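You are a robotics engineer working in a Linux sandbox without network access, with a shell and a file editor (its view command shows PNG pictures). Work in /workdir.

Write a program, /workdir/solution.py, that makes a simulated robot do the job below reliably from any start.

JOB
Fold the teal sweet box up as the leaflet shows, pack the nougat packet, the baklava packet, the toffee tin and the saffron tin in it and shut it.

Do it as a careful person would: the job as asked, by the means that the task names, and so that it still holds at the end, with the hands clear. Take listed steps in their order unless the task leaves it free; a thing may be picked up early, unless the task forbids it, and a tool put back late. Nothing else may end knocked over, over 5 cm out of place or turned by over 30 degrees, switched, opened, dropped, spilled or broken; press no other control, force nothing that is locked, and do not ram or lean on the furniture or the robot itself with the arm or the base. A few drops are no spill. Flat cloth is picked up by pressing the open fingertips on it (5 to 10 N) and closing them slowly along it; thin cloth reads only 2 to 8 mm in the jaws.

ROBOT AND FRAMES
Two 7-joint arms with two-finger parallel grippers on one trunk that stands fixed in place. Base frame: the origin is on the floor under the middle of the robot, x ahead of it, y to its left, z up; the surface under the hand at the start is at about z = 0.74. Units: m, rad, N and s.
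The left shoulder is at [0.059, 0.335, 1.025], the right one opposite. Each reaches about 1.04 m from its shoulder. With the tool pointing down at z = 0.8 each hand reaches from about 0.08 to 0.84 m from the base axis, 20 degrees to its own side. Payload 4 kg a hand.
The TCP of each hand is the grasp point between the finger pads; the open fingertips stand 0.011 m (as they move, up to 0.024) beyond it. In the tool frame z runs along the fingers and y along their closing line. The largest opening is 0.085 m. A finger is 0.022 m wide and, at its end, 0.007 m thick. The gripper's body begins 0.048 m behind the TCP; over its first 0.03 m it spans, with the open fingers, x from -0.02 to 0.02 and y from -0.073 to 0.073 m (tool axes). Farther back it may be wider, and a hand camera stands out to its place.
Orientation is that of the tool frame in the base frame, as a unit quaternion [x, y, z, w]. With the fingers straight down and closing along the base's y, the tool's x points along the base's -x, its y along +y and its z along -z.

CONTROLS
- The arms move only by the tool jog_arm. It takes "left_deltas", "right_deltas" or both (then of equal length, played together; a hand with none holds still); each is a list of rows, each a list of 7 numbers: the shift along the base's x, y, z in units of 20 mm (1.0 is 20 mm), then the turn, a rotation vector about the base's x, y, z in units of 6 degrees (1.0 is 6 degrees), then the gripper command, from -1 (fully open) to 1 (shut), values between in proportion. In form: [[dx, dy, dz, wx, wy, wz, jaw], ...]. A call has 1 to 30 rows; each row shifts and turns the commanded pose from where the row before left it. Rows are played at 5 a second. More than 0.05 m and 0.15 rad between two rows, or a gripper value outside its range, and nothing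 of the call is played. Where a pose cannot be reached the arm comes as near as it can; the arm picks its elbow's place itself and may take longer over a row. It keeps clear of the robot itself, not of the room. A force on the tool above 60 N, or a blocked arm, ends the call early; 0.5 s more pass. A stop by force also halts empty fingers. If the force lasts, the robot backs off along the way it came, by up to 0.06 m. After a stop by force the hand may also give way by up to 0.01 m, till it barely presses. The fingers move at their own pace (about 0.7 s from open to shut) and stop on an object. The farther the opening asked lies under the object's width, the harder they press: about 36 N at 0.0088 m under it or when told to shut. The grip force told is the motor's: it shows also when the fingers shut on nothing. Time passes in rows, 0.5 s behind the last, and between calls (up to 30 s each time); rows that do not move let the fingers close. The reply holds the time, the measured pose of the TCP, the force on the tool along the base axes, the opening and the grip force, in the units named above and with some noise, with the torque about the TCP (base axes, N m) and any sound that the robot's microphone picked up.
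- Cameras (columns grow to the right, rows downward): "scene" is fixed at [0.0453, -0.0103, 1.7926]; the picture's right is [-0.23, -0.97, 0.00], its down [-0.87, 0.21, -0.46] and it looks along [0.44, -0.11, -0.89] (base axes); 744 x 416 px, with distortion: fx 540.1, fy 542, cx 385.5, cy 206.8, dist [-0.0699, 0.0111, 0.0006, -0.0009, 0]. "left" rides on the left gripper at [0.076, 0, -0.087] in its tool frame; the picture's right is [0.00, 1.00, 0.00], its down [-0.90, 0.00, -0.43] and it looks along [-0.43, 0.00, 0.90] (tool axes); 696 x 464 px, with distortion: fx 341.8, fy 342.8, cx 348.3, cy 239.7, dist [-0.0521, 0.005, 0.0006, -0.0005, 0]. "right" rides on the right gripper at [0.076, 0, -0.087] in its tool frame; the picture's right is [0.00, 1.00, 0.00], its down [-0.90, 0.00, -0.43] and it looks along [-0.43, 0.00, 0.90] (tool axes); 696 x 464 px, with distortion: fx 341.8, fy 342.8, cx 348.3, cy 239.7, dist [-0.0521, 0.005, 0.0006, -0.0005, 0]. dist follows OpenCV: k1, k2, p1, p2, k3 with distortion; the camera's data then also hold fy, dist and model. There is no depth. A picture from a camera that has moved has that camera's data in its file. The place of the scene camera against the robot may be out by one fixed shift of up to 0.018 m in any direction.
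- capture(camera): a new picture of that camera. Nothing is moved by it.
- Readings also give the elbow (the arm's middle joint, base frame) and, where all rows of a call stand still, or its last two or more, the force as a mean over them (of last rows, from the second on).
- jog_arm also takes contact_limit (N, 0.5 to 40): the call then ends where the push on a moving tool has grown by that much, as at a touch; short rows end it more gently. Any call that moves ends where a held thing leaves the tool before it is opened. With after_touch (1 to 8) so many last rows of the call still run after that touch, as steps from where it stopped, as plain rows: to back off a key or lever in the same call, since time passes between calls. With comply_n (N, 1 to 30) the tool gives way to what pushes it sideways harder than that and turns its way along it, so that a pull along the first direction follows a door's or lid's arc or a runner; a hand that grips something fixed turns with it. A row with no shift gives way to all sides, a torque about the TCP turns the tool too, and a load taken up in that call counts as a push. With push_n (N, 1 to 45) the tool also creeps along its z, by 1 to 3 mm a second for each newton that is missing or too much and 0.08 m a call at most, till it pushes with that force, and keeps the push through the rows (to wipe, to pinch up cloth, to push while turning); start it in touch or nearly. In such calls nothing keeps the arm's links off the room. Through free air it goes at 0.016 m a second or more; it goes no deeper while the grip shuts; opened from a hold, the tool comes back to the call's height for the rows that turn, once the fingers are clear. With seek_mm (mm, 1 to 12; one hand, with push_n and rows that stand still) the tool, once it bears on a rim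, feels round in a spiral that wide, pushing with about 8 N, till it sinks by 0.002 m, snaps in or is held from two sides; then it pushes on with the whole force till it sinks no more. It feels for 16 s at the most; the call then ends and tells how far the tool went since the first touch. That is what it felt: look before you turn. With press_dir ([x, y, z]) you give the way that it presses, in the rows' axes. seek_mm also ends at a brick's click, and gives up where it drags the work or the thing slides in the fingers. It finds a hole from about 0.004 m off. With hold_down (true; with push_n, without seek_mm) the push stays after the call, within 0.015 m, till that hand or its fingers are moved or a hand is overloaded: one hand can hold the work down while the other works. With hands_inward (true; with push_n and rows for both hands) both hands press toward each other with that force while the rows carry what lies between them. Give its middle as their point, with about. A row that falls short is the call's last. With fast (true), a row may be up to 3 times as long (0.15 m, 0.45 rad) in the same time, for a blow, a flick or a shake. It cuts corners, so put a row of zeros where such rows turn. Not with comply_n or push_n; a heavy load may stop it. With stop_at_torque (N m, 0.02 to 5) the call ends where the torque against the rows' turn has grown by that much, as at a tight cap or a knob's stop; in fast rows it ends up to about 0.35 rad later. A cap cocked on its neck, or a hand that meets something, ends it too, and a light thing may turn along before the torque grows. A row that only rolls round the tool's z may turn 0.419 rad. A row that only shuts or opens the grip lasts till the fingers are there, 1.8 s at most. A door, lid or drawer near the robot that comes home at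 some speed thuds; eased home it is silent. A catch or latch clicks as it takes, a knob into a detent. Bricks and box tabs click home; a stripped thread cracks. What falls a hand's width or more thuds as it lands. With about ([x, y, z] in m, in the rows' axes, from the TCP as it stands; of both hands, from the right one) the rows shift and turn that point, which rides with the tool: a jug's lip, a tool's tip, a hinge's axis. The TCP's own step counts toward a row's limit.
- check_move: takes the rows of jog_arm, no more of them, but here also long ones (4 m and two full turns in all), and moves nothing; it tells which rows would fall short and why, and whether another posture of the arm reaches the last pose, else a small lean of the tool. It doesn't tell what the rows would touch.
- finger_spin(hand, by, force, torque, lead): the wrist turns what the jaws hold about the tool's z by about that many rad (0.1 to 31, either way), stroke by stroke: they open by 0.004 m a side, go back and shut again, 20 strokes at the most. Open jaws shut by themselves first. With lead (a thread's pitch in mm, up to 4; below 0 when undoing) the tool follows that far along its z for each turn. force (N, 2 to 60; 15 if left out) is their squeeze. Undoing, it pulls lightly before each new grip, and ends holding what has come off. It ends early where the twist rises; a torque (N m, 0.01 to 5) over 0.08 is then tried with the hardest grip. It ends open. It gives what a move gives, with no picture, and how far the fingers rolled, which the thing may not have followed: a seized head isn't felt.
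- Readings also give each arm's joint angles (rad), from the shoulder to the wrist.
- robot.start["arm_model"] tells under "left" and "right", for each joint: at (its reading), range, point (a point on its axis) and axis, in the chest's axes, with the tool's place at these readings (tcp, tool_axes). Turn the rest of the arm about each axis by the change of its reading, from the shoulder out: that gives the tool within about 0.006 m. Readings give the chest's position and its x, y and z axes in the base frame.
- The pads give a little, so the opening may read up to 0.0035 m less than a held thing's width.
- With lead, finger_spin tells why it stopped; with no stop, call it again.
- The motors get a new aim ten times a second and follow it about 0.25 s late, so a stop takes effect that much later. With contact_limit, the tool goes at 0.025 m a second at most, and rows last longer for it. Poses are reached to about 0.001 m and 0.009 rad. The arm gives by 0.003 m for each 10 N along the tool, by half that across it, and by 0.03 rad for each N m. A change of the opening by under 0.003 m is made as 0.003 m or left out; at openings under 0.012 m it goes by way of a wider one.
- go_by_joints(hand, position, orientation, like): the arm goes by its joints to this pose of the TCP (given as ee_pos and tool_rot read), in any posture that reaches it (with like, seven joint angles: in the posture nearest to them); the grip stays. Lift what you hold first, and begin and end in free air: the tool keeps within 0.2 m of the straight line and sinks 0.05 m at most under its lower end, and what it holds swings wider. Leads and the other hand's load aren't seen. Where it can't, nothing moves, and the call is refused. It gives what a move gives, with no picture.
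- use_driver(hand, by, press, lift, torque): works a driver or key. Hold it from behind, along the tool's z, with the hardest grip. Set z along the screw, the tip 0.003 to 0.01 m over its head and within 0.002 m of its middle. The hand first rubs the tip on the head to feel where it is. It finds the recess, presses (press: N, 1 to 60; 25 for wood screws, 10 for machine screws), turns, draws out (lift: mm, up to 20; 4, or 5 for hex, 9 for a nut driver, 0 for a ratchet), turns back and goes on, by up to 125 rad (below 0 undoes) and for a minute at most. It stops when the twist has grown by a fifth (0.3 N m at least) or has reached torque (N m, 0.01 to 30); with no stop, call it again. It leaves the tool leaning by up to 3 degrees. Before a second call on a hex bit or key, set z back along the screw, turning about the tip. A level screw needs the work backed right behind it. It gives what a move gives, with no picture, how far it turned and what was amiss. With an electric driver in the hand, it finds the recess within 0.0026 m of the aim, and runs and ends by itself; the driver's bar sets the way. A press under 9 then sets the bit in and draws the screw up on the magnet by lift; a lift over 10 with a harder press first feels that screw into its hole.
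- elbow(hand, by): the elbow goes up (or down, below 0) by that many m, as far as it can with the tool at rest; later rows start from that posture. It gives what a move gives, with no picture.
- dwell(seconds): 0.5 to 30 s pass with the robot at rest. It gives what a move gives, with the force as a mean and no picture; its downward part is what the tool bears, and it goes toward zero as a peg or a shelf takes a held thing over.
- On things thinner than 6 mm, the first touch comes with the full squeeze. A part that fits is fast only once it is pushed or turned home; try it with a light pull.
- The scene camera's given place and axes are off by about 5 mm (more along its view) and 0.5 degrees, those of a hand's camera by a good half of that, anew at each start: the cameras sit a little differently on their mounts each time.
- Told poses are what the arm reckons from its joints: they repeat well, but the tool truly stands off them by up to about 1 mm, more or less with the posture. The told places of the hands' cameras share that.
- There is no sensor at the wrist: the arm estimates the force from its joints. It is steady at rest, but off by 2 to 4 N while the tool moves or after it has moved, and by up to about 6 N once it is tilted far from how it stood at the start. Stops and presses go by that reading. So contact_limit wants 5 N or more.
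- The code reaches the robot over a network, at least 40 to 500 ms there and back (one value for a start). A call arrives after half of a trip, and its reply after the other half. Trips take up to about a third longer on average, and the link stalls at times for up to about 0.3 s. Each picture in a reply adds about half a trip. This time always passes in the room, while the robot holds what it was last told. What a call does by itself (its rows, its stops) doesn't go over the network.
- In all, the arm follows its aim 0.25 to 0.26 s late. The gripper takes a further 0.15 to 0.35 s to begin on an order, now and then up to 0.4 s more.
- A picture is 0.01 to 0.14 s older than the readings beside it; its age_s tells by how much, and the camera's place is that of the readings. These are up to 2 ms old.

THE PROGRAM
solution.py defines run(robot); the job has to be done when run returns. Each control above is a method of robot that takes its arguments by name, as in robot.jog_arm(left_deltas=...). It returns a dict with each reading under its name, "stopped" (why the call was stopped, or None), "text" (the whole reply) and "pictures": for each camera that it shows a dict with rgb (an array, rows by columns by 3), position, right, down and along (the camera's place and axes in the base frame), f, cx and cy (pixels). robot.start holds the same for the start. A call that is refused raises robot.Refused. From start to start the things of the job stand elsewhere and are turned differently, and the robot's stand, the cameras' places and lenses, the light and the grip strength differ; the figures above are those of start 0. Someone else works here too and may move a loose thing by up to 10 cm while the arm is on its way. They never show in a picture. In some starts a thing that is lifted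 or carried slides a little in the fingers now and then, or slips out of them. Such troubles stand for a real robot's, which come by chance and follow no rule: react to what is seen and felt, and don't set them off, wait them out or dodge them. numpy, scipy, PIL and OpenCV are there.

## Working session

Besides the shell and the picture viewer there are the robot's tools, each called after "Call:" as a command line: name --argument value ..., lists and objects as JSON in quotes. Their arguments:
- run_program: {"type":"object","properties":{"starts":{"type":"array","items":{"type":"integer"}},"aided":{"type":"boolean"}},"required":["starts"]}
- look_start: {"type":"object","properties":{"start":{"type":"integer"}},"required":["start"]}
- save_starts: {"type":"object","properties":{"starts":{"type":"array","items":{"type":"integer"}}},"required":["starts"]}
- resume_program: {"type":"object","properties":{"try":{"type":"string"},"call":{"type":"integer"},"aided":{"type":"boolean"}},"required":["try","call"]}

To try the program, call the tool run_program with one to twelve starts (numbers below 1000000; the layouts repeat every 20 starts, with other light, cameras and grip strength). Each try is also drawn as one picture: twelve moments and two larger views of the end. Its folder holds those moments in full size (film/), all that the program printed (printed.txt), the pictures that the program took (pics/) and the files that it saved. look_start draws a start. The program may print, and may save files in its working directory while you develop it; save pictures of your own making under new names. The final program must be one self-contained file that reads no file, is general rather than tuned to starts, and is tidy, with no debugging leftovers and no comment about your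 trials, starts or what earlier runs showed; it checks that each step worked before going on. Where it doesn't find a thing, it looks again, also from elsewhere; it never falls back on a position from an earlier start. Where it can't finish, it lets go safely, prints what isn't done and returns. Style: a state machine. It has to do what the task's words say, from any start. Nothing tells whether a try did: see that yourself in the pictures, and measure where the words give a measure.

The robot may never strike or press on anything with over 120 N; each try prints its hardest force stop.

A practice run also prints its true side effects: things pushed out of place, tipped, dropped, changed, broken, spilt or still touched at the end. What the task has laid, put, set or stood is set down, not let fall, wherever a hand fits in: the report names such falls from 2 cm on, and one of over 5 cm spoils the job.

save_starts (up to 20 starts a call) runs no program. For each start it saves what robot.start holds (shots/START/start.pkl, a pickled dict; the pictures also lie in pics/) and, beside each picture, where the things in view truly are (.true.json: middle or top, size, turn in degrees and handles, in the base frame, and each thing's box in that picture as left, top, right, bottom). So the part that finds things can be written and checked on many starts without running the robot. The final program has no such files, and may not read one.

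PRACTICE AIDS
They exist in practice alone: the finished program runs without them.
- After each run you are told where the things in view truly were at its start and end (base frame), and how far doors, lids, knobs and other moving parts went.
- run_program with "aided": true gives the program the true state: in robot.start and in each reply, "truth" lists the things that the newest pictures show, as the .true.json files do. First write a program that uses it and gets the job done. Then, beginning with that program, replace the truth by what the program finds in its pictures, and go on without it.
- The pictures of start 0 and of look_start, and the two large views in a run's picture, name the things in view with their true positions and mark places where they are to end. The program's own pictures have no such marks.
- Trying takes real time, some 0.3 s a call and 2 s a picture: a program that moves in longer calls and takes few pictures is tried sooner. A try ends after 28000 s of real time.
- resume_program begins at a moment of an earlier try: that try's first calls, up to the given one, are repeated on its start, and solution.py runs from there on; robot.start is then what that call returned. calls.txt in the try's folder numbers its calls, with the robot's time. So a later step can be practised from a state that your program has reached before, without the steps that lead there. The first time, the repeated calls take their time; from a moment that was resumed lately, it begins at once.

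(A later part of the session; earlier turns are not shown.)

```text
truly, parts that move: teal sweet box right lid wing turns from 90 (shut) to 0 (open) degrees: 0 at the start, 0 to 89.8 on the way, 87.8 at the end; teal sweet box lid flap turns from 90 (shut) to 0 (open) degrees: 0 at the start, 0 to 101.6 on the way, 85.9 at the end; teal sweet box right front ear turns from 90 (shut) to 0 (open) degrees: -0 at the start, -0 to 172 on the way, 89.6 at the end; teal sweet box lid turns from 90 (shut) to 0 (open) degrees: 0 at the start, -2.3 to 93.7 on the way, 93.7 at the end; teal sweet box right side turns from 90 (shut) to 0 (open) degrees: 0 at the start, 0 to 89.5 on the way, 89.4 at the end; teal sweet box right back ear turns from 90 (shut) to 0 (open) degrees: 0 at the start, 0 to 172 on the way, 89.3 at the end; teal sweet box front wall turns from 90 (shut) to 0 (open) degrees: -0 at the start, -0 to 91.3 on the way, 89.4 at the end; teal sweet box back wall turns from 90 (shut) to 0 (open) degrees: -0 at the start, -0.4 to 90.5 on the way, 87.4 at the end
The box is folded, packed and shut.

start 135: the program ran to its end; ended at 459 s after 296 calls; force stops 0; side effects: none; picture: runs/062_start135/film.png
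truly, at the start (base frame, m): teal sweet box middle [0.534, 0.099, 0.745], turned 179.0 degrees; nougat packet middle [0.413, 0.364, 0.754], turned 73.0 degrees; teal sweet box inside top [0.534, 0.097, 0.747], turned 179.0 degrees; baklava packet middle [0.492, -0.365, 0.753], turned -175.0 degrees; toffee tin middle [0.563, 0.536, 0.749], turned -66.0 degrees; saffron tin middle [0.659, -0.321, 0.753], turned 0.0 degrees; teal sweet box right lid wing middle [0.421, -0.13, 0.745], turned to 0.0 degrees (shut 90.0, open 0.0); teal sweet box lid middle [0.532, -0.128, 0.745], turned to 0.0 degrees (shut 90.0, open 0.0); teal sweet box right front ear middle [0.415, 0.217, 0.745], turned to -0.0 degrees (shut 90.0, open 0.0); teal sweet box inner wall middle [0.536, 0.269, 0.745], turned to 0.0 degrees (shut 90.0, open 0.0); teal sweet box lid flap middle [0.531, -0.234, 0.745], turned to 0.0 degrees (shut 90.0, open 0.0); teal sweet box wall top middle [0.536, 0.242, 0.745], turned to -0.0 degrees (shut 90.0, open 0.0); teal sweet box right back ear middle [0.413, -0.015, 0.745], turned to 0.0 degrees (shut 90.0, open 0.0); teal sweet box front wall middle [0.535, 0.215, 0.745], turned to -0.0 degrees (shut 90.0, open 0.0); teal sweet box back wall middle [0.533, -0.017, 0.745], turned to -0.0 degrees (shut 90.0, open 0.0); teal sweet box left lid wing middle [0.643, -0.132, 0.745], turned to 0.0 degrees (shut 90.0, open 0.0)
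truly, at the end (base frame, m): teal sweet box middle [0.534, 0.101, 0.745], turned 179.0 degrees; teal sweet box inside top [0.534, 0.099, 0.747], turned 179.0 degrees; teal sweet box wall top middle [0.536, 0.189, 0.793], turned to 91.4 degrees (shut 90.0, open 0.0); teal sweet box front wall middle [0.536, 0.193, 0.77], turned to 89.4 degrees (shut 90.0, open 0.0); teal sweet box inner wall middle [0.536, 0.186, 0.77], turned to 87.7 degrees (shut 90.0, open 0.0); teal sweet box lid flap middle [0.536, 0.181, 0.771], turned to 86.0 degrees (shut 90.0, open 0.0); teal sweet box back wall middle [0.533, 0.008, 0.77], turned to 87.4 degrees (shut 90.0, open 0.0); teal sweet box left back ear middle [0.602, 0.011, 0.77], turned to 89.4 degrees (shut 90.0, open 0.0); teal sweet box lid middle [0.534, 0.094, 0.792], turned to 93.7 degrees (shut 90.0, open 0.0); grey work mat middle [0.534, 0.039, 0.742], turned -91.0 degrees; teal sweet box left side middle [0.631, 0.099, 0.77], turned to 89.4 degrees (shut 90.0, open 0.0); teal sweet box left lid wing middle [0.627, 0.095, 0.773], turned to 87.7 degrees (shut 90.0, open 0.0); teal sweet box right lid wing middle [0.442, 0.098, 0.773], turned to 87.7 degrees (shut 90.0, open 0.0); teal sweet box right side middle [0.438, 0.103, 0.77], turned to 89.4 degrees (shut 90.0, open 0.0); box leaflet middle [0.855, 0.089, 0.873], turned -96.0 degrees
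truly, parts that move: teal sweet box right lid wing turns from 90 (shut) to 0 (open) degrees: 0 at the start, 0 to 89.9 on the way, 87.7 at the end; teal sweet box lid turns from 90 (shut) to 0 (open) degrees: 0 at the start, -1 to 93.7 on the way, 93.7 at the end; teal sweet box right front ear turns from 90 (shut) to 0 (open) degrees: -0 at the start, -0 to 172 on the way, 89.6 at the end; teal sweet box inner wall turns from 90 (shut) to 0 (open) degrees: 0 at the start, 0 to 109.7 on the way, 87.7 at the end; teal sweet box lid flap turns from 90 (shut) to 0 (open) degrees: 0 at the start, 0 to 101.1 on the way, 86 at the end; teal sweet box wall top turns from 90 (shut) to 0 (open) degrees: -0 at the start, -0 to 105 on the way, 91.4 at the end; teal sweet box right back ear turns from 90 (shut) to 0 (open) degrees: 0 at the start, 0 to 172 on the way, 89.4 at the end; teal sweet box front wall turns from 90 (shut) to 0 (open) degrees: -0 at the start, -0 to 90.5 on the way, 89.4 at the end
The box is folded, packed and shut.

start 136: the program ran to its end; ended at 445 s after 296 calls; force stops 0; side effects: none; picture: runs/062_start136/film.png
truly, at the start (base frame, m): teal sweet box middle [0.589, 0.002, 0.745], turned 179.0 degrees; nougat packet middle [0.492, 0.31, 0.754], turned 160.0 degrees; teal sweet box inside top [0.589, 0.001, 0.747], turned 179.0 degrees; baklava packet middle [0.457, -0.431, 0.754], turned -151.0 degrees; toffee tin middle [0.592, 0.266, 0.753], turned -175.0 degrees; saffron tin middle [0.605, -0.462, 0.752], turned -41.0 degrees; teal sweet box right lid wing middle [0.474, -0.225, 0.745], turned to 0.0 degrees (shut 90.0, open 0.0); teal sweet box right front ear middle [0.471, 0.122, 0.745], turned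 to -0.0 degrees (shut 90.0, open 0.0); teal sweet box lid middle [0.584, -0.224, 0.745], turned to 0.0 degrees (shut 90.0, open 0.0); teal sweet box lid flap middle [0.582, -0.33, 0.745], turned to 0.0 degrees (shut 90.0, open 0.0); teal sweet box right side middle [0.468, 0.005, 0.745], turned to 0.0 degrees (shut 90.0, open 0.0); teal sweet box right back ear middle [0.466, -0.111, 0.745], turned to 0.0 degrees (shut 90.0, open 0.0); teal sweet box front wall middle [0.591, 0.118, 0.745], turned to -0.0 degrees (shut 90.0, open 0.0); teal sweet box wall top middle [0.592, 0.145, 0.745], turned to -0.0 degrees (shut 90.0, open 0.0); teal sweet box inner wall middle [0.592, 0.172, 0.745], turned to 0.0 degrees (shut 90.0, open 0.0); teal sweet box back wall middle [0.587, -0.113, 0.745], turned to -0.0 degrees (shut 90.0, open 0.0)
truly, at the end (base frame, m): teal sweet box middle [0.591, 0.003, 0.745], turned 179.0 degrees; teal sweet box inside top [0.591, 0.002, 0.747], turned 179.0 degrees; teal sweet box wall top middle [0.593, 0.092, 0.794], turned to 89.8 degrees (shut 90.0, open 0.0); teal sweet box front wall middle [0.593, 0.095, 0.77], turned to 89.4 degrees (shut 90.0, open 0.0); teal sweet box inner wall middle [0.593, 0.088, 0.77], turned to 89.3 degrees (shut 90.0, open 0.0); teal sweet box lid flap middle [0.592, 0.083, 0.77], turned to 85.9 degrees (shut 90.0, open 0.0); teal sweet box back wall middle [0.589, -0.089, 0.77], turned to 87.4 degrees (shut 90.0, open 0.0); teal sweet box left back ear middle [0.658, -0.087, 0.77], turned to 89.5 degrees (shut 90.0, open 0.0); teal sweet box lid middle [0.59, -0.004, 0.792], turned to 93.7 degrees (shut 90.0, open 0.0); teal sweet box left side middle [0.687, 0.001, 0.77], turned to 89.4 degrees (shut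 90.0, open 0.0); teal sweet box left lid wing middle [0.683, -0.003, 0.773], turned to 87.8 degrees (shut 90.0, open 0.0); grey work mat middle [0.588, -0.058, 0.742], turned -91.0 degrees; teal sweet box right lid wing middle [0.498, 0.001, 0.773], turned to 87.8 degrees (shut 90.0, open 0.0); teal sweet box right side middle [0.494, 0.005, 0.77], turned to 89.4 degrees (shut 90.0, open 0.0); box leaflet middle [0.886, -0.063, 0.873], turned -92.0 degrees
truly, parts that move: teal sweet box right lid wing turns from 90 (shut) to 0 (open) degrees: 0 at the start, 0 to 90.2 on the way, 87.8 at the end; teal sweet box right front ear turns from 90 (shut) to 0 (open) degrees: -0 at the start, -0 to 171.8 on the way, 89.6 at the end; teal sweet box lid turns from 90 (shut) to 0 (open) degrees: 0 at the start, -1 to 93.7 on the way, 93.7 at the end; teal sweet box lid flap turns from 90 (shut) to 0 (open) degrees: 0 at the start, 0 to 99.1 on the way, 85.9 at the end; teal sweet box right side turns from 90 (shut) to 0 (open) degrees: 0 at the start, 0 to 89.4 on the way, 89.4 at the end; teal sweet box right back ear turns from 90 (shut) to 0 (open) degrees: 0 at the start, 0 to 172 on the way, 89.3 at the end; teal sweet box front wall turns from 90 (shut) to 0 (open) degrees: -0 at the start, -0 to 91.1 on the way, 89.4 at the end; teal sweet box wall top turns from 90 (shut) to 0 (open) degrees: -0 at the start, -0 to 90 on the way, 89.8 at the end
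The box is folded, packed and shut.

start 137: the program ran to its end; ended at 430 s after 296 calls; force stops 0; side effects: none; picture: runs/062_start137/film.png
truly, at the start (base frame, m): teal sweet box middle [0.498, -0.003, 0.745], turned 177.0 degrees; nougat packet middle [0.568, 0.36, 0.752], turned -80.0 degrees; teal sweet box inside top [0.498, -0.004, 0.747], turned 177.0 degrees; baklava packet middle [0.602, -0.432, 0.754], turned -140.0 degrees; toffee tin middle [0.436, 0.307, 0.753], turned 52.0 degrees; saffron tin middle [0.394, -0.463, 0.752], turned 168.0 degrees; teal sweet box lid middle [0.488, -0.229, 0.745], turned to 0.0 degrees (shut 90.0, open 0.0); teal sweet box lid flap middle [0.483, -0.335, 0.745], turned to 0.0 degrees (shut 90.0, open 0.0); teal sweet box right lid wing middle [0.377, -0.227, 0.745], turned to 0.0 degrees (shut 90.0, open 0.0); teal sweet box left lid wing middle [0.598, -0.237, 0.745], turned to 0.0 degrees (shut 90.0, open 0.0); teal sweet box back wall middle [0.493, -0.118, 0.745], turned to -0.0 degrees (shut 90.0, open 0.0); teal sweet box right back ear middle [0.373, -0.112, 0.745], turned to 0.0 degrees (shut 90.0, open 0.0); teal sweet box left back ear middle [0.613, -0.123, 0.745], turned to 0.0 degrees (shut 90.0, open 0.0); grey work mat middle [0.495, -0.062, 0.742], turned -93.0 degrees; teal sweet box right front ear middle [0.383, 0.12, 0.745], turned to -0.0 degrees (shut 90.0, open 0.0); teal sweet box front wall middle [0.503, 0.113, 0.745], turned to -0.0 degrees (shut 90.0, open 0.0)
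truly, at the end (base frame, m): teal sweet box middle [0.498, -0.004, 0.745], turned 177.0 degrees; teal sweet box wall top middle [0.502, 0.084, 0.793], turned to 92.7 degrees (shut 90.0, open 0.0); teal sweet box front wall middle [0.503, 0.087, 0.77], turned to 89.4 degrees (shut 90.0, open 0.0); teal sweet box inner wall middle [0.502, 0.08, 0.77], turned to 86.4 degrees (shut 90.0, open 0.0); teal sweet box lid flap middle [0.502, 0.076, 0.769], turned to 85.6 degrees (shut 90.0, open 0.0); teal sweet box back wall middle [0.494, -0.097, 0.77], turned to 87.4 degrees (shut 90.0, open 0.0); teal sweet box left back ear middle [0.563, -0.096, 0.77], turned to 89.4 degrees (shut 90.0, open 0.0); teal sweet box lid middle [0.498, -0.011, 0.791], turned to 94.1 degrees (shut 90.0, open 0.0); teal sweet box left side middle [0.595, -0.009, 0.77], turned to 89.5 degrees (shut 90.0, open 0.0); teal sweet box left lid wing middle [0.59, -0.013, 0.772], turned to 87.8 degrees (shut 90.0, open 0.0); grey work mat middle [0.496, -0.062, 0.742], turned -93.0 degrees; teal sweet box right lid wing middle [0.405, -0.004, 0.772], turned to 87.8 degrees (shut 90.0, open 0.0); teal sweet box right side middle [0.402, 0.001, 0.77], turned to 89.5 degrees (shut 90.0, open 0.0); box leaflet middle [0.821, -0.046, 0.873], turned -94.0 degrees
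truly, parts that move: teal sweet box lid turns from 90 (shut) to 0 (open) degrees: 0 at the start, -1 to 94.1 on the way, 94.1 at the end; teal sweet box lid flap turns from 90 (shut) to 0 (open) degrees: 0 at the start, 0 to 103.9 on the way, 85.6 at the end; teal sweet box right lid wing turns from 90 (shut) to 0 (open) degrees: 0 at the start, 0 to 90 on the way, 87.8 at the end; teal sweet box left lid wing turns from 90 (shut) to 0 (open) degrees: 0 at the start, 0 to 87.8 on the way, 87.8 at the end; teal sweet box back wall turns from 90 (shut) to 0 (open) degrees: -0 at the start, -0 to 90.5 on the way, 87.4 at the end; teal sweet box right back ear turns from 90 (shut) to 0 (open) degrees: 0 at the start, 0 to 172 on the way, 89.4 at the end; teal sweet box left back ear turns from 90 (shut) to 0 (open) degrees: 0 at the start, 0 to 172 on the way, 89.4 at the end; teal sweet box right front ear turns from 90 (shut) to 0 (open) degrees: -0 at the start, -0 to 172 on the way, 89.6 at the end
The box is folded, packed and shut.

start 138: the program ran to its end; ended at 478 s after 303 calls; force stops 0; side effects: none; picture: runs/062_start138/film.png
truly, at the start (base frame, m): teal sweet box middle [0.506, 0.13, 0.745], turned -179.0 degrees; nougat packet middle [0.478, 0.475, 0.753], turned 166.0 degrees; teal sweet box inside top [0.506, 0.128, 0.747], turned -179.0 degrees; baklava packet middle [0.348, -0.307, 0.754], turned 57.0 degrees; toffee tin middle [0.415, 0.368, 0.753], turned 25.0 degrees; saffron tin middle [0.621, -0.381, 0.749], turned 81.0 degrees; teal sweet box lid middle [0.509, -0.096, 0.745], turned to 0.0 degrees (shut 90.0, open 0.0); teal sweet box left lid wing middle [0.62, -0.098, 0.745], turned to 0.0 degrees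 (shut 90.0, open 0.0); teal sweet box back wall middle [0.508, 0.014, 0.745], turned to -0.0 degrees (shut 90.0, open 0.0); teal sweet box lid flap middle [0.511, -0.202, 0.745], turned to 0.0 degrees (shut 90.0, open 0.0); teal sweet box right lid wing middle [0.399, -0.101, 0.745], turned to 0.0 degrees (shut 90.0, open 0.0); teal sweet box left back ear middle [0.628, 0.017, 0.745], turned to 0.0 degrees (shut 90.0, open 0.0); grey work mat middle [0.507, 0.07, 0.742], turned -89.0 degrees; teal sweet box right back ear middle [0.387, 0.013, 0.745], turned to 0.0 degrees (shut 90.0, open 0.0); teal sweet box inner wall middle [0.504, 0.3, 0.745], turned to 0.0 degrees (shut 90.0, open 0.0); teal sweet box wall top middle [0.504, 0.273, 0.745], turned to -0.0 degrees (shut 90.0, open 0.0)
truly, at the end (base frame, m): teal sweet box middle [0.509, 0.13, 0.745], turned -180.0 degrees; teal sweet box inside top [0.509, 0.128, 0.747], turned -180.0 degrees; teal sweet box wall top middle [0.509, 0.219, 0.793], turned to 91.1 degrees (shut 90.0, open 0.0); teal sweet box front wall middle [0.509, 0.222, 0.77], turned to 89.4 degrees (shut 90.0, open 0.0); teal sweet box inner wall middle [0.509, 0.215, 0.77], turned to 88.0 degrees (shut 90.0, open 0.0); teal sweet box lid flap middle [0.509, 0.21, 0.771], turned to 86.0 degrees (shut 90.0, open 0.0); teal sweet box back wall middle [0.509, 0.037, 0.77], turned to 87.4 degrees (shut 90.0, open 0.0); teal sweet box left back ear middle [0.579, 0.042, 0.77], turned to 89.4 degrees (shut 90.0, open 0.0); teal sweet box lid middle [0.509, 0.123, 0.792], turned to 93.6 degrees (shut 90.0, open 0.0); teal sweet box left side middle [0.606, 0.13, 0.77], turned to 89.4 degrees (shut 90.0, open 0.0); grey work mat middle [0.507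, 0.07, 0.742], turned -89.0 degrees; teal sweet box left lid wing middle [0.601, 0.126, 0.773], turned to 87.7 degrees (shut 90.0, open 0.0); teal sweet box right lid wing middle [0.416, 0.126, 0.773], turned to 87.7 degrees (shut 90.0, open 0.0); teal sweet box right side middle [0.412, 0.13, 0.77], turned to 89.4 degrees (shut 90.0, open 0.0); box leaflet middle [0.826, 0.075, 0.873], turned -89.0 degrees
truly, parts that move: teal sweet box lid turns from 90 (shut) to 0 (open) degrees: 0 at the start, -3 to 93.6 on the way, 93.6 at the end; teal sweet box left lid wing turns from 90 (shut) to 0 (open) degrees: 0 at the start, 0 to 87.7 on the way, 87.7 at the end; teal sweet box back wall turns from 90 (shut) to 0 (open) degrees: -0 at the start, -0.3 to 90.5 on the way, 87.4 at the end; teal sweet box lid flap turns from 90 (shut) to 0 (open) degrees: 0 at the start, 0 to 102.1 on the way, 86 at the end; teal sweet box right lid wing turns from 90 (shut) to 0 (open) degrees: 0 at the start, 0 to 89.7 on the way, 87.7 at the end; teal sweet box left back ear turns from 90 (shut) to 0 (open) degrees: 0 at the start, 0 to 172 on the way, 89.4 at the end; teal sweet box right back ear turns from 90 (shut) to 0 (open) degrees: 0 at the start, 0 to 172 on the way, 89.4 at the end; teal sweet box inner wall turns from 90 (shut) to 0 (open) degrees: 0 at the start, 0 to 121.5 on the way, 88 at the end
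The box is folded, packed and shut.

start 139: the program ran to its end; ended at 470 s after 296 calls; force stops 0; side effects: none; picture: runs/062_start139/film.png
truly, at the start (base frame, m): teal sweet box middle [0.559, -0.014, 0.745], turned -179.0 degrees; nougat packet middle [0.409, 0.192, 0.754], turned 167.0 degrees; teal sweet box inside top [0.559, -0.016, 0.747], turned -179.0 degrees; baklava packet middle [0.658, -0.493, 0.752], turned -65.0 degrees; toffee tin middle [0.439, 0.324, 0.752], turned 132.0 degrees; saffron tin middle [0.482, -0.533, 0.749], turned -57.0 degrees; teal sweet box right lid wing middle [0.453, -0.245, 0.745], turned to 0.0 degrees (shut 90.0, open 0.0); teal sweet box lid middle [0.563, -0.24, 0.745], turned to 0.0 degrees (shut 90.0, open 0.0); teal sweet box lid flap middle [0.565, -0.346, 0.745], turned to 0.0 degrees (shut 90.0, open 0.0); teal sweet box right back ear middle [0.441, -0.131, 0.745], turned to 0.0 degrees (shut 90.0, open 0.0); teal sweet box right front ear middle [0.437, 0.101, 0.745], turned to -0.0 degrees (shut 90.0, open 0.0); teal sweet box back wall middle [0.561, -0.13, 0.745], turned to -0.0 degrees (shut 90.0, open 0.0); teal sweet box inner wall middle [0.556, 0.156, 0.745], turned to 0.0 degrees (shut 90.0, open 0.0); teal sweet box wall top middle [0.557, 0.129, 0.745], turned to -0.0 degrees (shut 90.0, open 0.0); teal sweet box front wall middle [0.557, 0.102, 0.745], turned to -0.0 degrees (shut 90.0, open 0.0); teal sweet box left lid wing middle [0.674, -0.241, 0.745], turned to 0.0 degrees (shut 90.0, open 0.0)
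truly, at the end (base frame, m): teal sweet box middle [0.561, -0.018, 0.745], turned -180.0 degrees; teal sweet box inside top [0.561, -0.019, 0.747], turned -180.0 degrees; teal sweet box wall top middle [0.56, 0.071, 0.793], turned to 92.3 degrees (shut 90.0, open 0.0); teal sweet box front wall middle [0.56, 0.074, 0.77], turned to 89.4 degrees (shut 90.0, open 0.0); teal sweet box inner wall middle [0.56, 0.067, 0.77], turned to 86.9 degrees (shut 90.0, open 0.0); teal sweet box lid flap middle [0.56, 0.063, 0.77], turned to 86.0 degrees (shut 90.0, open 0.0); teal sweet box back wall middle [0.561, -0.11, 0.77], turned to 87.4 degrees (shut 90.0, open 0.0); teal sweet box left back ear middle [0.631, -0.106, 0.77], turned to 89.4 degrees (shut 90.0, open 0.0); teal sweet box lid middle [0.561, -0.025, 0.792], turned to 93.7 degrees (shut 90.0, open 0.0); teal sweet box left side middle [0.657, -0.017, 0.77], turned to 89.4 degrees (shut 90.0, open 0.0); teal sweet box left lid wing middle [0.653, -0.021, 0.773], turned to 87.8 degrees (shut 90.0, open 0.0); grey work mat middle [0.56, -0.074, 0.742], turned -89.0 degrees; teal sweet box right lid wing middle [0.468, -0.023, 0.773], turned to 87.8 degrees (shut 90.0, open 0.0); teal sweet box right side middle [0.464, -0.018, 0.77], turned to 89.4 degrees (shut 90.0, open 0.0); box leaflet middle [0.876, -0.107, 0.873], turned -93.0 degrees
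truly, parts that move: teal sweet box right lid wing turns from 90 (shut) to 0 (open) degrees: 0 at the start, 0 to 90.1 on the way, 87.8 at the end; teal sweet box lid turns from 90 (shut) to 0 (open) degrees: 0 at the start, -4.6 to 93.7 on the way, 93.7 at the end; teal sweet box lid flap turns from 90 (shut) to 0 (open) degrees: 0 at the start, 0 to 99.9 on the way, 86 at the end; teal sweet box right back ear turns from 90 (shut) to 0 (open) degrees: 0 at the start, 0 to 172 on the way, 89.4 at the end; teal sweet box right front ear turns from 90 (shut) to 0 (open) degrees: -0 at the start, -0 to 172 on the way, 89.6 at the end; teal sweet box back wall turns from 90 (shut) to 0 (open) degrees: -0 at the start, -0.6 to 90.5 on the way, 87.4 at the end; teal sweet box inner wall turns from 90 (shut) to 0 (open) degrees: 0 at the start, -1.9 to 109.6 on the way, 86.9 at the end; teal sweet box wall top turns from 90 (shut) to 0 (open) degrees: -0 at the start, -0 to 117.8 on the way, 92.3 at the end
The box is folded, packed and shut.

start 140: the program ran to its end; ended at 518 s after 314 calls; force stops 0; side effects: none; picture: runs/062_start140/film.png
truly, at the start (base frame, m): teal sweet box middle [0.493, -0.027, 0.745], turned 178.0 degrees; nougat packet middle [0.588, 0.276, 0.754], turned -2.0 degrees; teal sweet box inside top [0.493, -0.029, 0.747], turned 178.0 degrees; baklava packet middle [0.361, -0.489, 0.753], turned -121.0 degrees; toffee tin middle [0.412, 0.365, 0.749], turned 15.0 degrees; saffron tin middle [0.612, -0.437, 0.753], turned -107.0 degrees; teal sweet box lid middle [0.486, -0.253, 0.745], turned to 0.0 degrees (shut 90.0, open 0.0); teal sweet box lid flap middle [0.482, -0.359, 0.745], turned to 0.0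 degrees (shut 90.0, open 0.0); teal sweet box right lid wing middle [0.375, -0.253, 0.745], turned to 0.0 degrees (shut 90.0, open 0.0); teal sweet box inner wall middle [0.498, 0.143, 0.745], turned to 0.0 degrees (shut 90.0, open 0.0); teal sweet box wall top middle [0.497, 0.116, 0.745], turned to -0.0 degrees (shut 90.0, open 0.0); teal sweet box left lid wing middle [0.596, -0.26, 0.745], turned to 0.0 degrees (shut 90.0, open 0.0); teal sweet box back wall middle [0.489, -0.143, 0.745], turned to -0.0 degrees (shut 90.0, open 0.0); teal sweet box front wall middle [0.496, 0.089, 0.745], turned to -0.0 degrees (shut 90.0, open 0.0); teal sweet box right back ear middle [0.369, -0.139, 0.745], turned to 0.0 degrees (shut 90.0, open 0.0); teal sweet box left front ear middle [0.617, 0.086, 0.745], turned to -0.0 degrees (shut 90.0, open 0.0)
truly, at the end (base frame, m): teal sweet box middle [0.491, -0.029, 0.745], turned 179.0 degrees; teal sweet box wall top middle [0.493, 0.059, 0.793], turned to 91.7 degrees (shut 90.0, open 0.0); teal sweet box front wall middle [0.493, 0.062, 0.77], turned to 89.4 degrees (shut 90.0, open 0.0); teal sweet box inner wall middle [0.493, 0.055, 0.77], turned to 87.5 degrees (shut 90.0, open 0.0); teal sweet box lid flap middle [0.493, 0.051, 0.771], turned to 86.0 degrees (shut 90.0, open 0.0); teal sweet box back wall middle [0.49, -0.122, 0.77], turned to 87.4 degrees (shut 90.0, open 0.0); teal sweet box left back ear middle [0.559, -0.119, 0.77], turned to 89.4 degrees (shut 90.0, open 0.0); teal sweet box lid middle [0.491, -0.036, 0.792], turned to 93.7 degrees (shut 90.0, open 0.0); teal sweet box left side middle [0.588, -0.031, 0.77], turned to 89.4 degrees (shut 90.0, open 0.0); teal sweet box left lid wing middle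 [0.584, -0.035, 0.773], turned to 87.7 degrees (shut 90.0, open 0.0); grey work mat middle [0.491, -0.087, 0.742], turned -92.0 degrees; teal sweet box right lid wing middle [0.399, -0.032, 0.773], turned to 87.7 degrees (shut 90.0, open 0.0); teal sweet box right side middle [0.395, -0.027, 0.77], turned to 89.4 degrees (shut 90.0, open 0.0); box leaflet middle [0.794, -0.11, 0.873], turned -91.0 degrees
truly, parts that move: teal sweet box lid turns from 90 (shut) to 0 (open) degrees: 0 at the start, -0.9 to 93.7 on the way, 93.7 at the end; teal sweet box lid flap turns from 90 (shut) to 0 (open) degrees: 0 at the start, 0 to 97.6 on the way, 86 at the end; teal sweet box right lid wing turns from 90 (shut) to 0 (open) degrees: 0 at the start, 0 to 89.8 on the way, 87.7 at the end; teal sweet box inner wall turns from 90 (shut) to 0 (open) degrees: 0 at the start, -3.3 to 108.6 on the way, 87.5 at the end; teal sweet box wall top turns from 90 (shut) to 0 (open) degrees: -0 at the start, -0 to 116.8 on the way, 91.7 at the end; teal sweet box left lid wing turns from 90 (shut) to 0 (open) degrees: 0 at the start, 0 to 87.7 on the way, 87.7 at the end; teal sweet box back wall turns from 90 (shut) to 0 (open) degrees: -0 at the start, -0.9 to 90.5 on the way, 87.4 at the end; teal sweet box front wall turns from 90 (shut) to 0 (open) degrees: -0 at the start, -0 to 90.5 on the way, 89.4 at the end
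Setback in packing the sweets: stopped in row 7 (right hand): the held thing left the tool; the commanded pose is now the measured one
The box is folded, packed and shut.

start 141: the program ran to its end; ended at 437 s after 296 calls; force stops 0; side effects: none; picture: runs/062_start141/film.png
truly, at the start (base frame, m): teal sweet box middle [0.609, -0.049, 0.745], turned 179.0 degrees; nougat packet middle [0.66, 0.301, 0.752], turned 169.0 degrees; teal sweet box inside top [0.609, -0.05, 0.747], turned 179.0 degrees; baklava packet middle [0.556, -0.463, 0.754], turned 33.0 degrees; toffee tin middle [0.442, 0.175, 0.754], turned -81.0 degrees; saffron tin middle [0.735, -0.407, 0.753], turned 77.0 degrees; teal sweet box right lid wing middle [0.496, -0.277, 0.745], turned to 0.0 degrees (shut 90.0, open 0.0); teal sweet box right back ear middle [0.487, -0.162, 0.745], turned to 0.0 degrees (shut 90.0, open 0.0); teal sweet box lid middle [0.606, -0.275, 0.745], turned to 0.0 degrees (shut 90.0, open 0.0); teal sweet box back wall middle [0.608, -0.164, 0.745], turned to -0.0 degrees (shut 90.0, open 0.0); grey work mat middle [0.609, -0.108, 0.742], turned -91.0 degrees; teal sweet box lid flap middle [0.605, -0.381, 0.745], turned to 0.0 degrees (shut 90.0, open 0.0); teal sweet box right side middle [0.489, -0.047, 0.745], turned to 0.0 degrees (shut 90.0, open 0.0); teal sweet box right front ear middle [0.49, 0.07, 0.745], turned to -0.0 degrees (shut 90.0, open 0.0); teal sweet box left lid wing middle [0.717, -0.279, 0.745], turned to 0.0 degrees (shut 90.0, open 0.0); teal sweet box left back ear middle [0.728, -0.165, 0.745], turned to 0.0 degrees (shut 90.0, open 0.0)
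truly, at the end (base frame, m): teal sweet box middle [0.613, -0.05, 0.745], turned 180.0 degrees; teal sweet box inside top [0.613, -0.052, 0.747], turned 180.0 degrees; teal sweet box wall top middle [0.613, 0.038, 0.793], turned to 91.0 degrees (shut 90.0, open 0.0); teal sweet box front wall middle [0.613, 0.042, 0.77], turned to 89.4 degrees (shut 90.0, open 0.0); teal sweet box inner wall middle [0.613, 0.035, 0.77], turned to 88.1 degrees (shut 90.0, open 0.0); teal sweet box lid flap middle [0.613, 0.03, 0.77], turned to 85.8 degrees (shut 90.0, open 0.0); teal sweet box back wall middle [0.613, -0.143, 0.77], turned to 87.4 degrees (shut 90.0, open 0.0); teal sweet box left back ear middle [0.683, -0.139, 0.77], turned to 89.4 degrees (shut 90.0, open 0.0); teal sweet box lid middle [0.613, -0.057, 0.791], turned to 93.9 degrees (shut 90.0, open 0.0); teal sweet box left side middle [0.71, -0.05, 0.77], turned to 89.4 degrees (shut 90.0, open 0.0); teal sweet box left lid wing middle [0.706, -0.055, 0.773], turned to 87.8 degrees (shut 90.0, open 0.0); grey work mat middle [0.609, -0.108, 0.742], turned -91.0 degrees; teal sweet box right lid wing middle [0.52, -0.054, 0.773], turned to 87.8 degrees (shut 90.0, open 0.0); teal sweet box right side middle [0.516, -0.05, 0.77], turned to 89.4 degrees (shut 90.0, open 0.0); box leaflet middle [0.917, -0.073, 0.873], turned -93.0 degrees
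truly, parts that move: teal sweet box right lid wing turns from 90 (shut) to 0 (open) degrees: 0 at the start, 0 to 90 on the way, 87.8 at the end; teal sweet box right back ear turns from 90 (shut) to 0 (open) degrees: 0 at the start, 0 to 172 on the way, 89.4 at the end; teal sweet box lid turns from 90 (shut) to 0 (open) degrees: 0 at the start, -1.5 to 93.9 on the way, 93.9 at the end; teal sweet box back wall turns from 90 (shut) to 0 (open) degrees: -0 at the start, -0.2 to 90.5 on the way, 87.4 at the end; teal sweet box lid flap turns from 90 (shut) to 0 (open) degrees: 0 at the start, 0 to 100.5 on the way, 85.8 at the end; teal sweet box right side turns from 90 (shut) to 0 (open) degrees: 0 at the start, 0 to 90.3 on the way, 89.4 at the end; teal sweet box right front ear turns from 90 (shut) to 0 (open) degrees: -0 at the start, -0 to 171.6 on the way, 89.6 at the end; teal sweet box left lid wing turns from 90 (shut) to 0 (open) degrees: 0 at the start, 0 to 87.8 on the way, 87.8 at the end
The box is folded, packed and shut.

start 142: the program ran to its end; ended at 485 s after 314 calls; force stops 0; side effects: none; picture: runs/062_start142/film.png
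truly, at the start (base frame, m): teal sweet box middle [0.506, 0.047, 0.745], turned -179.0 degrees; nougat packet middle [0.618, 0.393, 0.752], turned 2.0 degrees; teal sweet box inside top [0.506, 0.045, 0.747], turned -179.0 degrees; baklava packet middle [0.38, -0.351, 0.754], turned 83.0 degrees; toffee tin middle [0.375, 0.328, 0.753], turned -130.0 degrees; saffron tin middle [0.642, -0.373, 0.753], turned 72.0 degrees; teal sweet box inner wall middle [0.502, 0.217, 0.745], turned to 0.0 degrees (shut 90.0, open 0.0); teal sweet box wall top middle [0.503, 0.19, 0.745], turned to -0.0 degrees (shut 90.0, open 0.0); teal sweet box front wall middle [0.504, 0.162, 0.745], turned to -0.0 degrees (shut 90.0, open 0.0); teal sweet box lid flap middle [0.513, -0.286, 0.745], turned to 0.0 degrees (shut 90.0, open 0.0); teal sweet box lid middle [0.511, -0.18, 0.745], turned to 0.0 degrees (shut 90.0, open 0.0); teal sweet box right lid wing middle [0.4, -0.185, 0.745], turned to 0.0 degrees (shut 90.0, open 0.0); teal sweet box right front ear middle [0.383, 0.162, 0.745], turned to -0.0 degrees (shut 90.0, open 0.0); teal sweet box left front ear middle [0.624, 0.167, 0.745], turned to -0.0 degrees (shut 90.0, open 0.0); teal sweet box left lid wing middle [0.621, -0.18, 0.745], turned to 0.0 degrees (shut 90.0, open 0.0); teal sweet box back wall middle [0.508, -0.069, 0.745], turned to -0.0 degrees (shut 90.0, open 0.0)
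truly, at the end (base frame, m): teal sweet box middle [0.508, 0.046, 0.745], turned -179.0 degrees; teal sweet box inside top [0.508, 0.045, 0.747], turned -179.0 degrees; teal sweet box wall top middle [0.506, 0.135, 0.793], turned to 91.3 degrees (shut 90.0, open 0.0); teal sweet box front wall middle [0.506, 0.138, 0.77], turned to 89.4 degrees (shut 90.0, open 0.0); teal sweet box inner wall middle [0.506, 0.131, 0.77], turned to 87.9 degrees (shut 90.0, open 0.0); teal sweet box lid flap middle [0.506, 0.127, 0.77], turned to 85.9 degrees (shut 90.0, open 0.0); teal sweet box back wall middle [0.509, -0.046, 0.77], turned to 87.4 degrees (shut 90.0, open 0.0); teal sweet box left back ear middle [0.579, -0.041, 0.77], turned to 89.4 degrees (shut 90.0, open 0.0); teal sweet box lid middle [0.508, 0.039, 0.792], turned to 93.8 degrees (shut 90.0, open 0.0); teal sweet box left side middle [0.604, 0.048, 0.77], turned to 89.4 degrees (shut 90.0, open 0.0); teal sweet box left lid wing middle [0.601, 0.044, 0.773], turned to 87.8 degrees (shut 90.0, open 0.0); grey work mat middle [0.507, -0.013, 0.742], turned -89.0 degrees; teal sweet box right lid wing middle [0.415, 0.041, 0.773], turned to 87.8 degrees (shut 90.0, open 0.0); teal sweet box right side middle [0.411, 0.045, 0.77], turned to 89.4 degrees (shut 90.0, open 0.0); box leaflet middle [0.816, 0.012, 0.873], turned -85.0 degrees
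truly, parts that move: teal sweet box inner wall turns from 90 (shut) to 0 (open) degrees: 0 at the start, 0 to 121.3 on the way, 87.9 at the end; teal sweet box wall top turns from 90 (shut) to 0 (open) degrees: -0 at the start, -0 to 92.6 on the way, 91.3 at the end; teal sweet box front wall turns from 90 (shut) to 0 (open) degrees: -0 at the start, -0 to 91 on the way, 89.4 at the end; teal sweet box lid flap turns from 90 (shut) to 0 (open) degrees: 0 at the start, 0 to 102.1 on the way, 85.9 at the end; teal sweet box lid turns from 90 (shut) to 0 (open) degrees: 0 at the start, -7 to 93.8 on the way, 93.8 at the end; teal sweet box right lid wing turns from 90 (shut) to 0 (open) degrees: 0 at the start, 0 to 90.3 on the way, 87.8 at the end; teal sweet box right front ear turns from 90 (shut) to 0 (open) degrees: -0 at the start, -0 to 172 on the way, 89.6 at the end; teal sweet box left front ear turns from 90 (shut) to 0 (open) degrees: -0 at the start, -0 to 166.6 on the way, 89.6 at the end
Setback in packing the sweets: stopped in row 2 (left hand): the held thing left the tool; the commanded pose is now the measured one
The box is folded, packed and shut.

start 143: the program ran to its end; ended at 497 s after 305 calls; force stops 0; side effects: none; picture: runs/062_start143/film.png
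truly, at the start (base frame, m): teal sweet box middle [0.461, 0.033, 0.745], turned 180.0 degrees; nougat packet middle [0.528, 0.402, 0.752], turned 55.0 degrees; teal sweet box inside top [0.461, 0.031, 0.747], turned 180.0 degrees; baklava packet middle [0.358, -0.402, 0.754], turned -55.0 degrees; toffee tin middle [0.428, 0.268, 0.753], turned 12.0 degrees; saffron tin middle [0.56, -0.407, 0.753], turned 102.0 degrees; teal sweet box inner wall middle [0.461, 0.203, 0.745], turned to 0.0 degrees (shut 90.0, open 0.0); teal sweet box wall top middle [0.461, 0.176, 0.745], turned to -0.0 degrees (shut 90.0, open 0.0); teal sweet box front wall middle [0.461, 0.149, 0.745], turned to -0.0 degrees (shut 90.0, open 0.0); teal sweet box left front ear middle [0.582, 0.15, 0.745], turned to -0.0 degrees (shut 90.0, open 0.0); teal sweet box lid middle [0.461, -0.193, 0.745], turned to 0.0 degrees (shut 90.0, open 0.0); teal sweet box right front ear middle [0.341, 0.151, 0.745], turned to -0.0 degrees (shut 90.0, open 0.0); teal sweet box lid flap middle [0.46, -0.299, 0.745], turned to 0.0 degrees (shut 90.0, open 0.0); teal sweet box left lid wing middle [0.571, -0.197, 0.745], turned to 0.0 degrees (shut 90.0, open 0.0); teal sweet box right lid wing middle [0.35, -0.196, 0.745], turned to 0.0 degrees (shut 90.0, open 0.0); teal sweet box back wall middle [0.461, -0.083, 0.745], turned to -0.0 degrees (shut 90.0, open 0.0)
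truly, at the end (base frame, m): teal sweet box middle [0.464, 0.033, 0.745], turned 179.0 degrees; teal sweet box inside top [0.464, 0.031, 0.747], turned 179.0 degrees; teal sweet box wall top middle [0.465, 0.121, 0.794], turned to 90.5 degrees (shut 90.0, open 0.0); teal sweet box front wall middle [0.465, 0.125, 0.77], turned to 89.4 degrees (shut 90.0, open 0.0); teal sweet box inner wall middle [0.465, 0.117, 0.77], turned to 88.7 degrees (shut 90.0, open 0.0); teal sweet box lid flap middle [0.465, 0.113, 0.77], turned to 85.8 degrees (shut 90.0, open 0.0); teal sweet box back wall middle [0.463, -0.06, 0.77], turned to 87.4 degrees (shut 90.0, open 0.0); teal sweet box left back ear middle [0.533, -0.056, 0.77], turned to 89.5 degrees (shut 90.0, open 0.0); teal sweet box lid middle [0.464, 0.026, 0.792], turned to 93.8 degrees (shut 90.0, open 0.0); grey work mat middle [0.461, -0.027, 0.742], turned -90.0 degrees; teal sweet box left side middle [0.561, 0.032, 0.77], turned to 89.4 degrees (shut 90.0, open 0.0); teal sweet box left lid wing middle [0.557, 0.027, 0.773], turned to 87.8 degrees (shut 90.0, open 0.0); teal sweet box right lid wing middle [0.371, 0.03, 0.773], turned to 87.8 degrees (shut 90.0, open 0.0); teal sweet box right side middle [0.367, 0.034, 0.77], turned to 89.4 degrees (shut 90.0, open 0.0); box leaflet middle [0.777, -0.055, 0.873], turned -89.0 degrees
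truly, parts that move: teal sweet box inner wall turns from 90 (shut) to 0 (open) degrees: 0 at the start, 0 to 121.6 on the way, 88.7 at the end; teal sweet box wall top turns from 90 (shut) to 0 (open) degrees: -0 at the start, -0 to 91.8 on the way, 90.5 at the end; teal sweet box front wall turns from 90 (shut) to 0 (open) degrees: -0 at the start, -0 to 91.6 on the way, 89.4 at the end; teal sweet box left front ear turns from 90 (shut) to 0 (open) degrees: -0 at the start, -0 to 167.4 on the way, 89.6 at the end; teal sweet box lid turns from 90 (shut) to 0 (open) degrees: 0 at the start, -1.1 to 93.8 on the way, 93.8 at the end; teal sweet box right front ear turns from 90 (shut) to 0 (open) degrees: -0 at the start, -0 to 171.2 on the way, 89.6 at the end; teal sweet box lid flap turns from 90 (shut) to 0 (open) degrees: 0 at the start, 0 to 99.8 on the way, 85.8 at the end; teal sweet box left lid wing turns from 90 (shut) to 0 (open) degrees: 0 at the start, 0 to 87.8 on the way, 87.8 at the end
The box is folded, packed and shut.
```

```bash
cd /workdir/dev; cat packed.py; python3 packed.py 062; cmp /workdir/solution.py old/f062/solution.py && echo same
```

```text
"""Montage: the picture after the last sweet was set down, and the last scene picture, of each try of a run."""
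import sys,glob,cv2,json,numpy as np
from mont import mont
ims=[]
for d in sorted(glob.glob(f'/workdir/runs/{sys.argv[1]}_*')):
    P=sorted(glob.glob(d+'/pics/*.png'))
    i=max(k for k in range(1,len(P)-1) if 'scene' not in P[k] and 'scene' in P[k+1] and 'scene' not in P[k-1] and k>=2 and 'scene' in P[k-2] and P[k-1][-9:]==P[k][-9:])
    im=cv2.imread(P[i]); cv2.putText(im,d[-8:],(5,28),0,1,(0,0,255),2); ims.append(im)
mont(ims,4,'/workdir/tmp/m.png',400)
same
```

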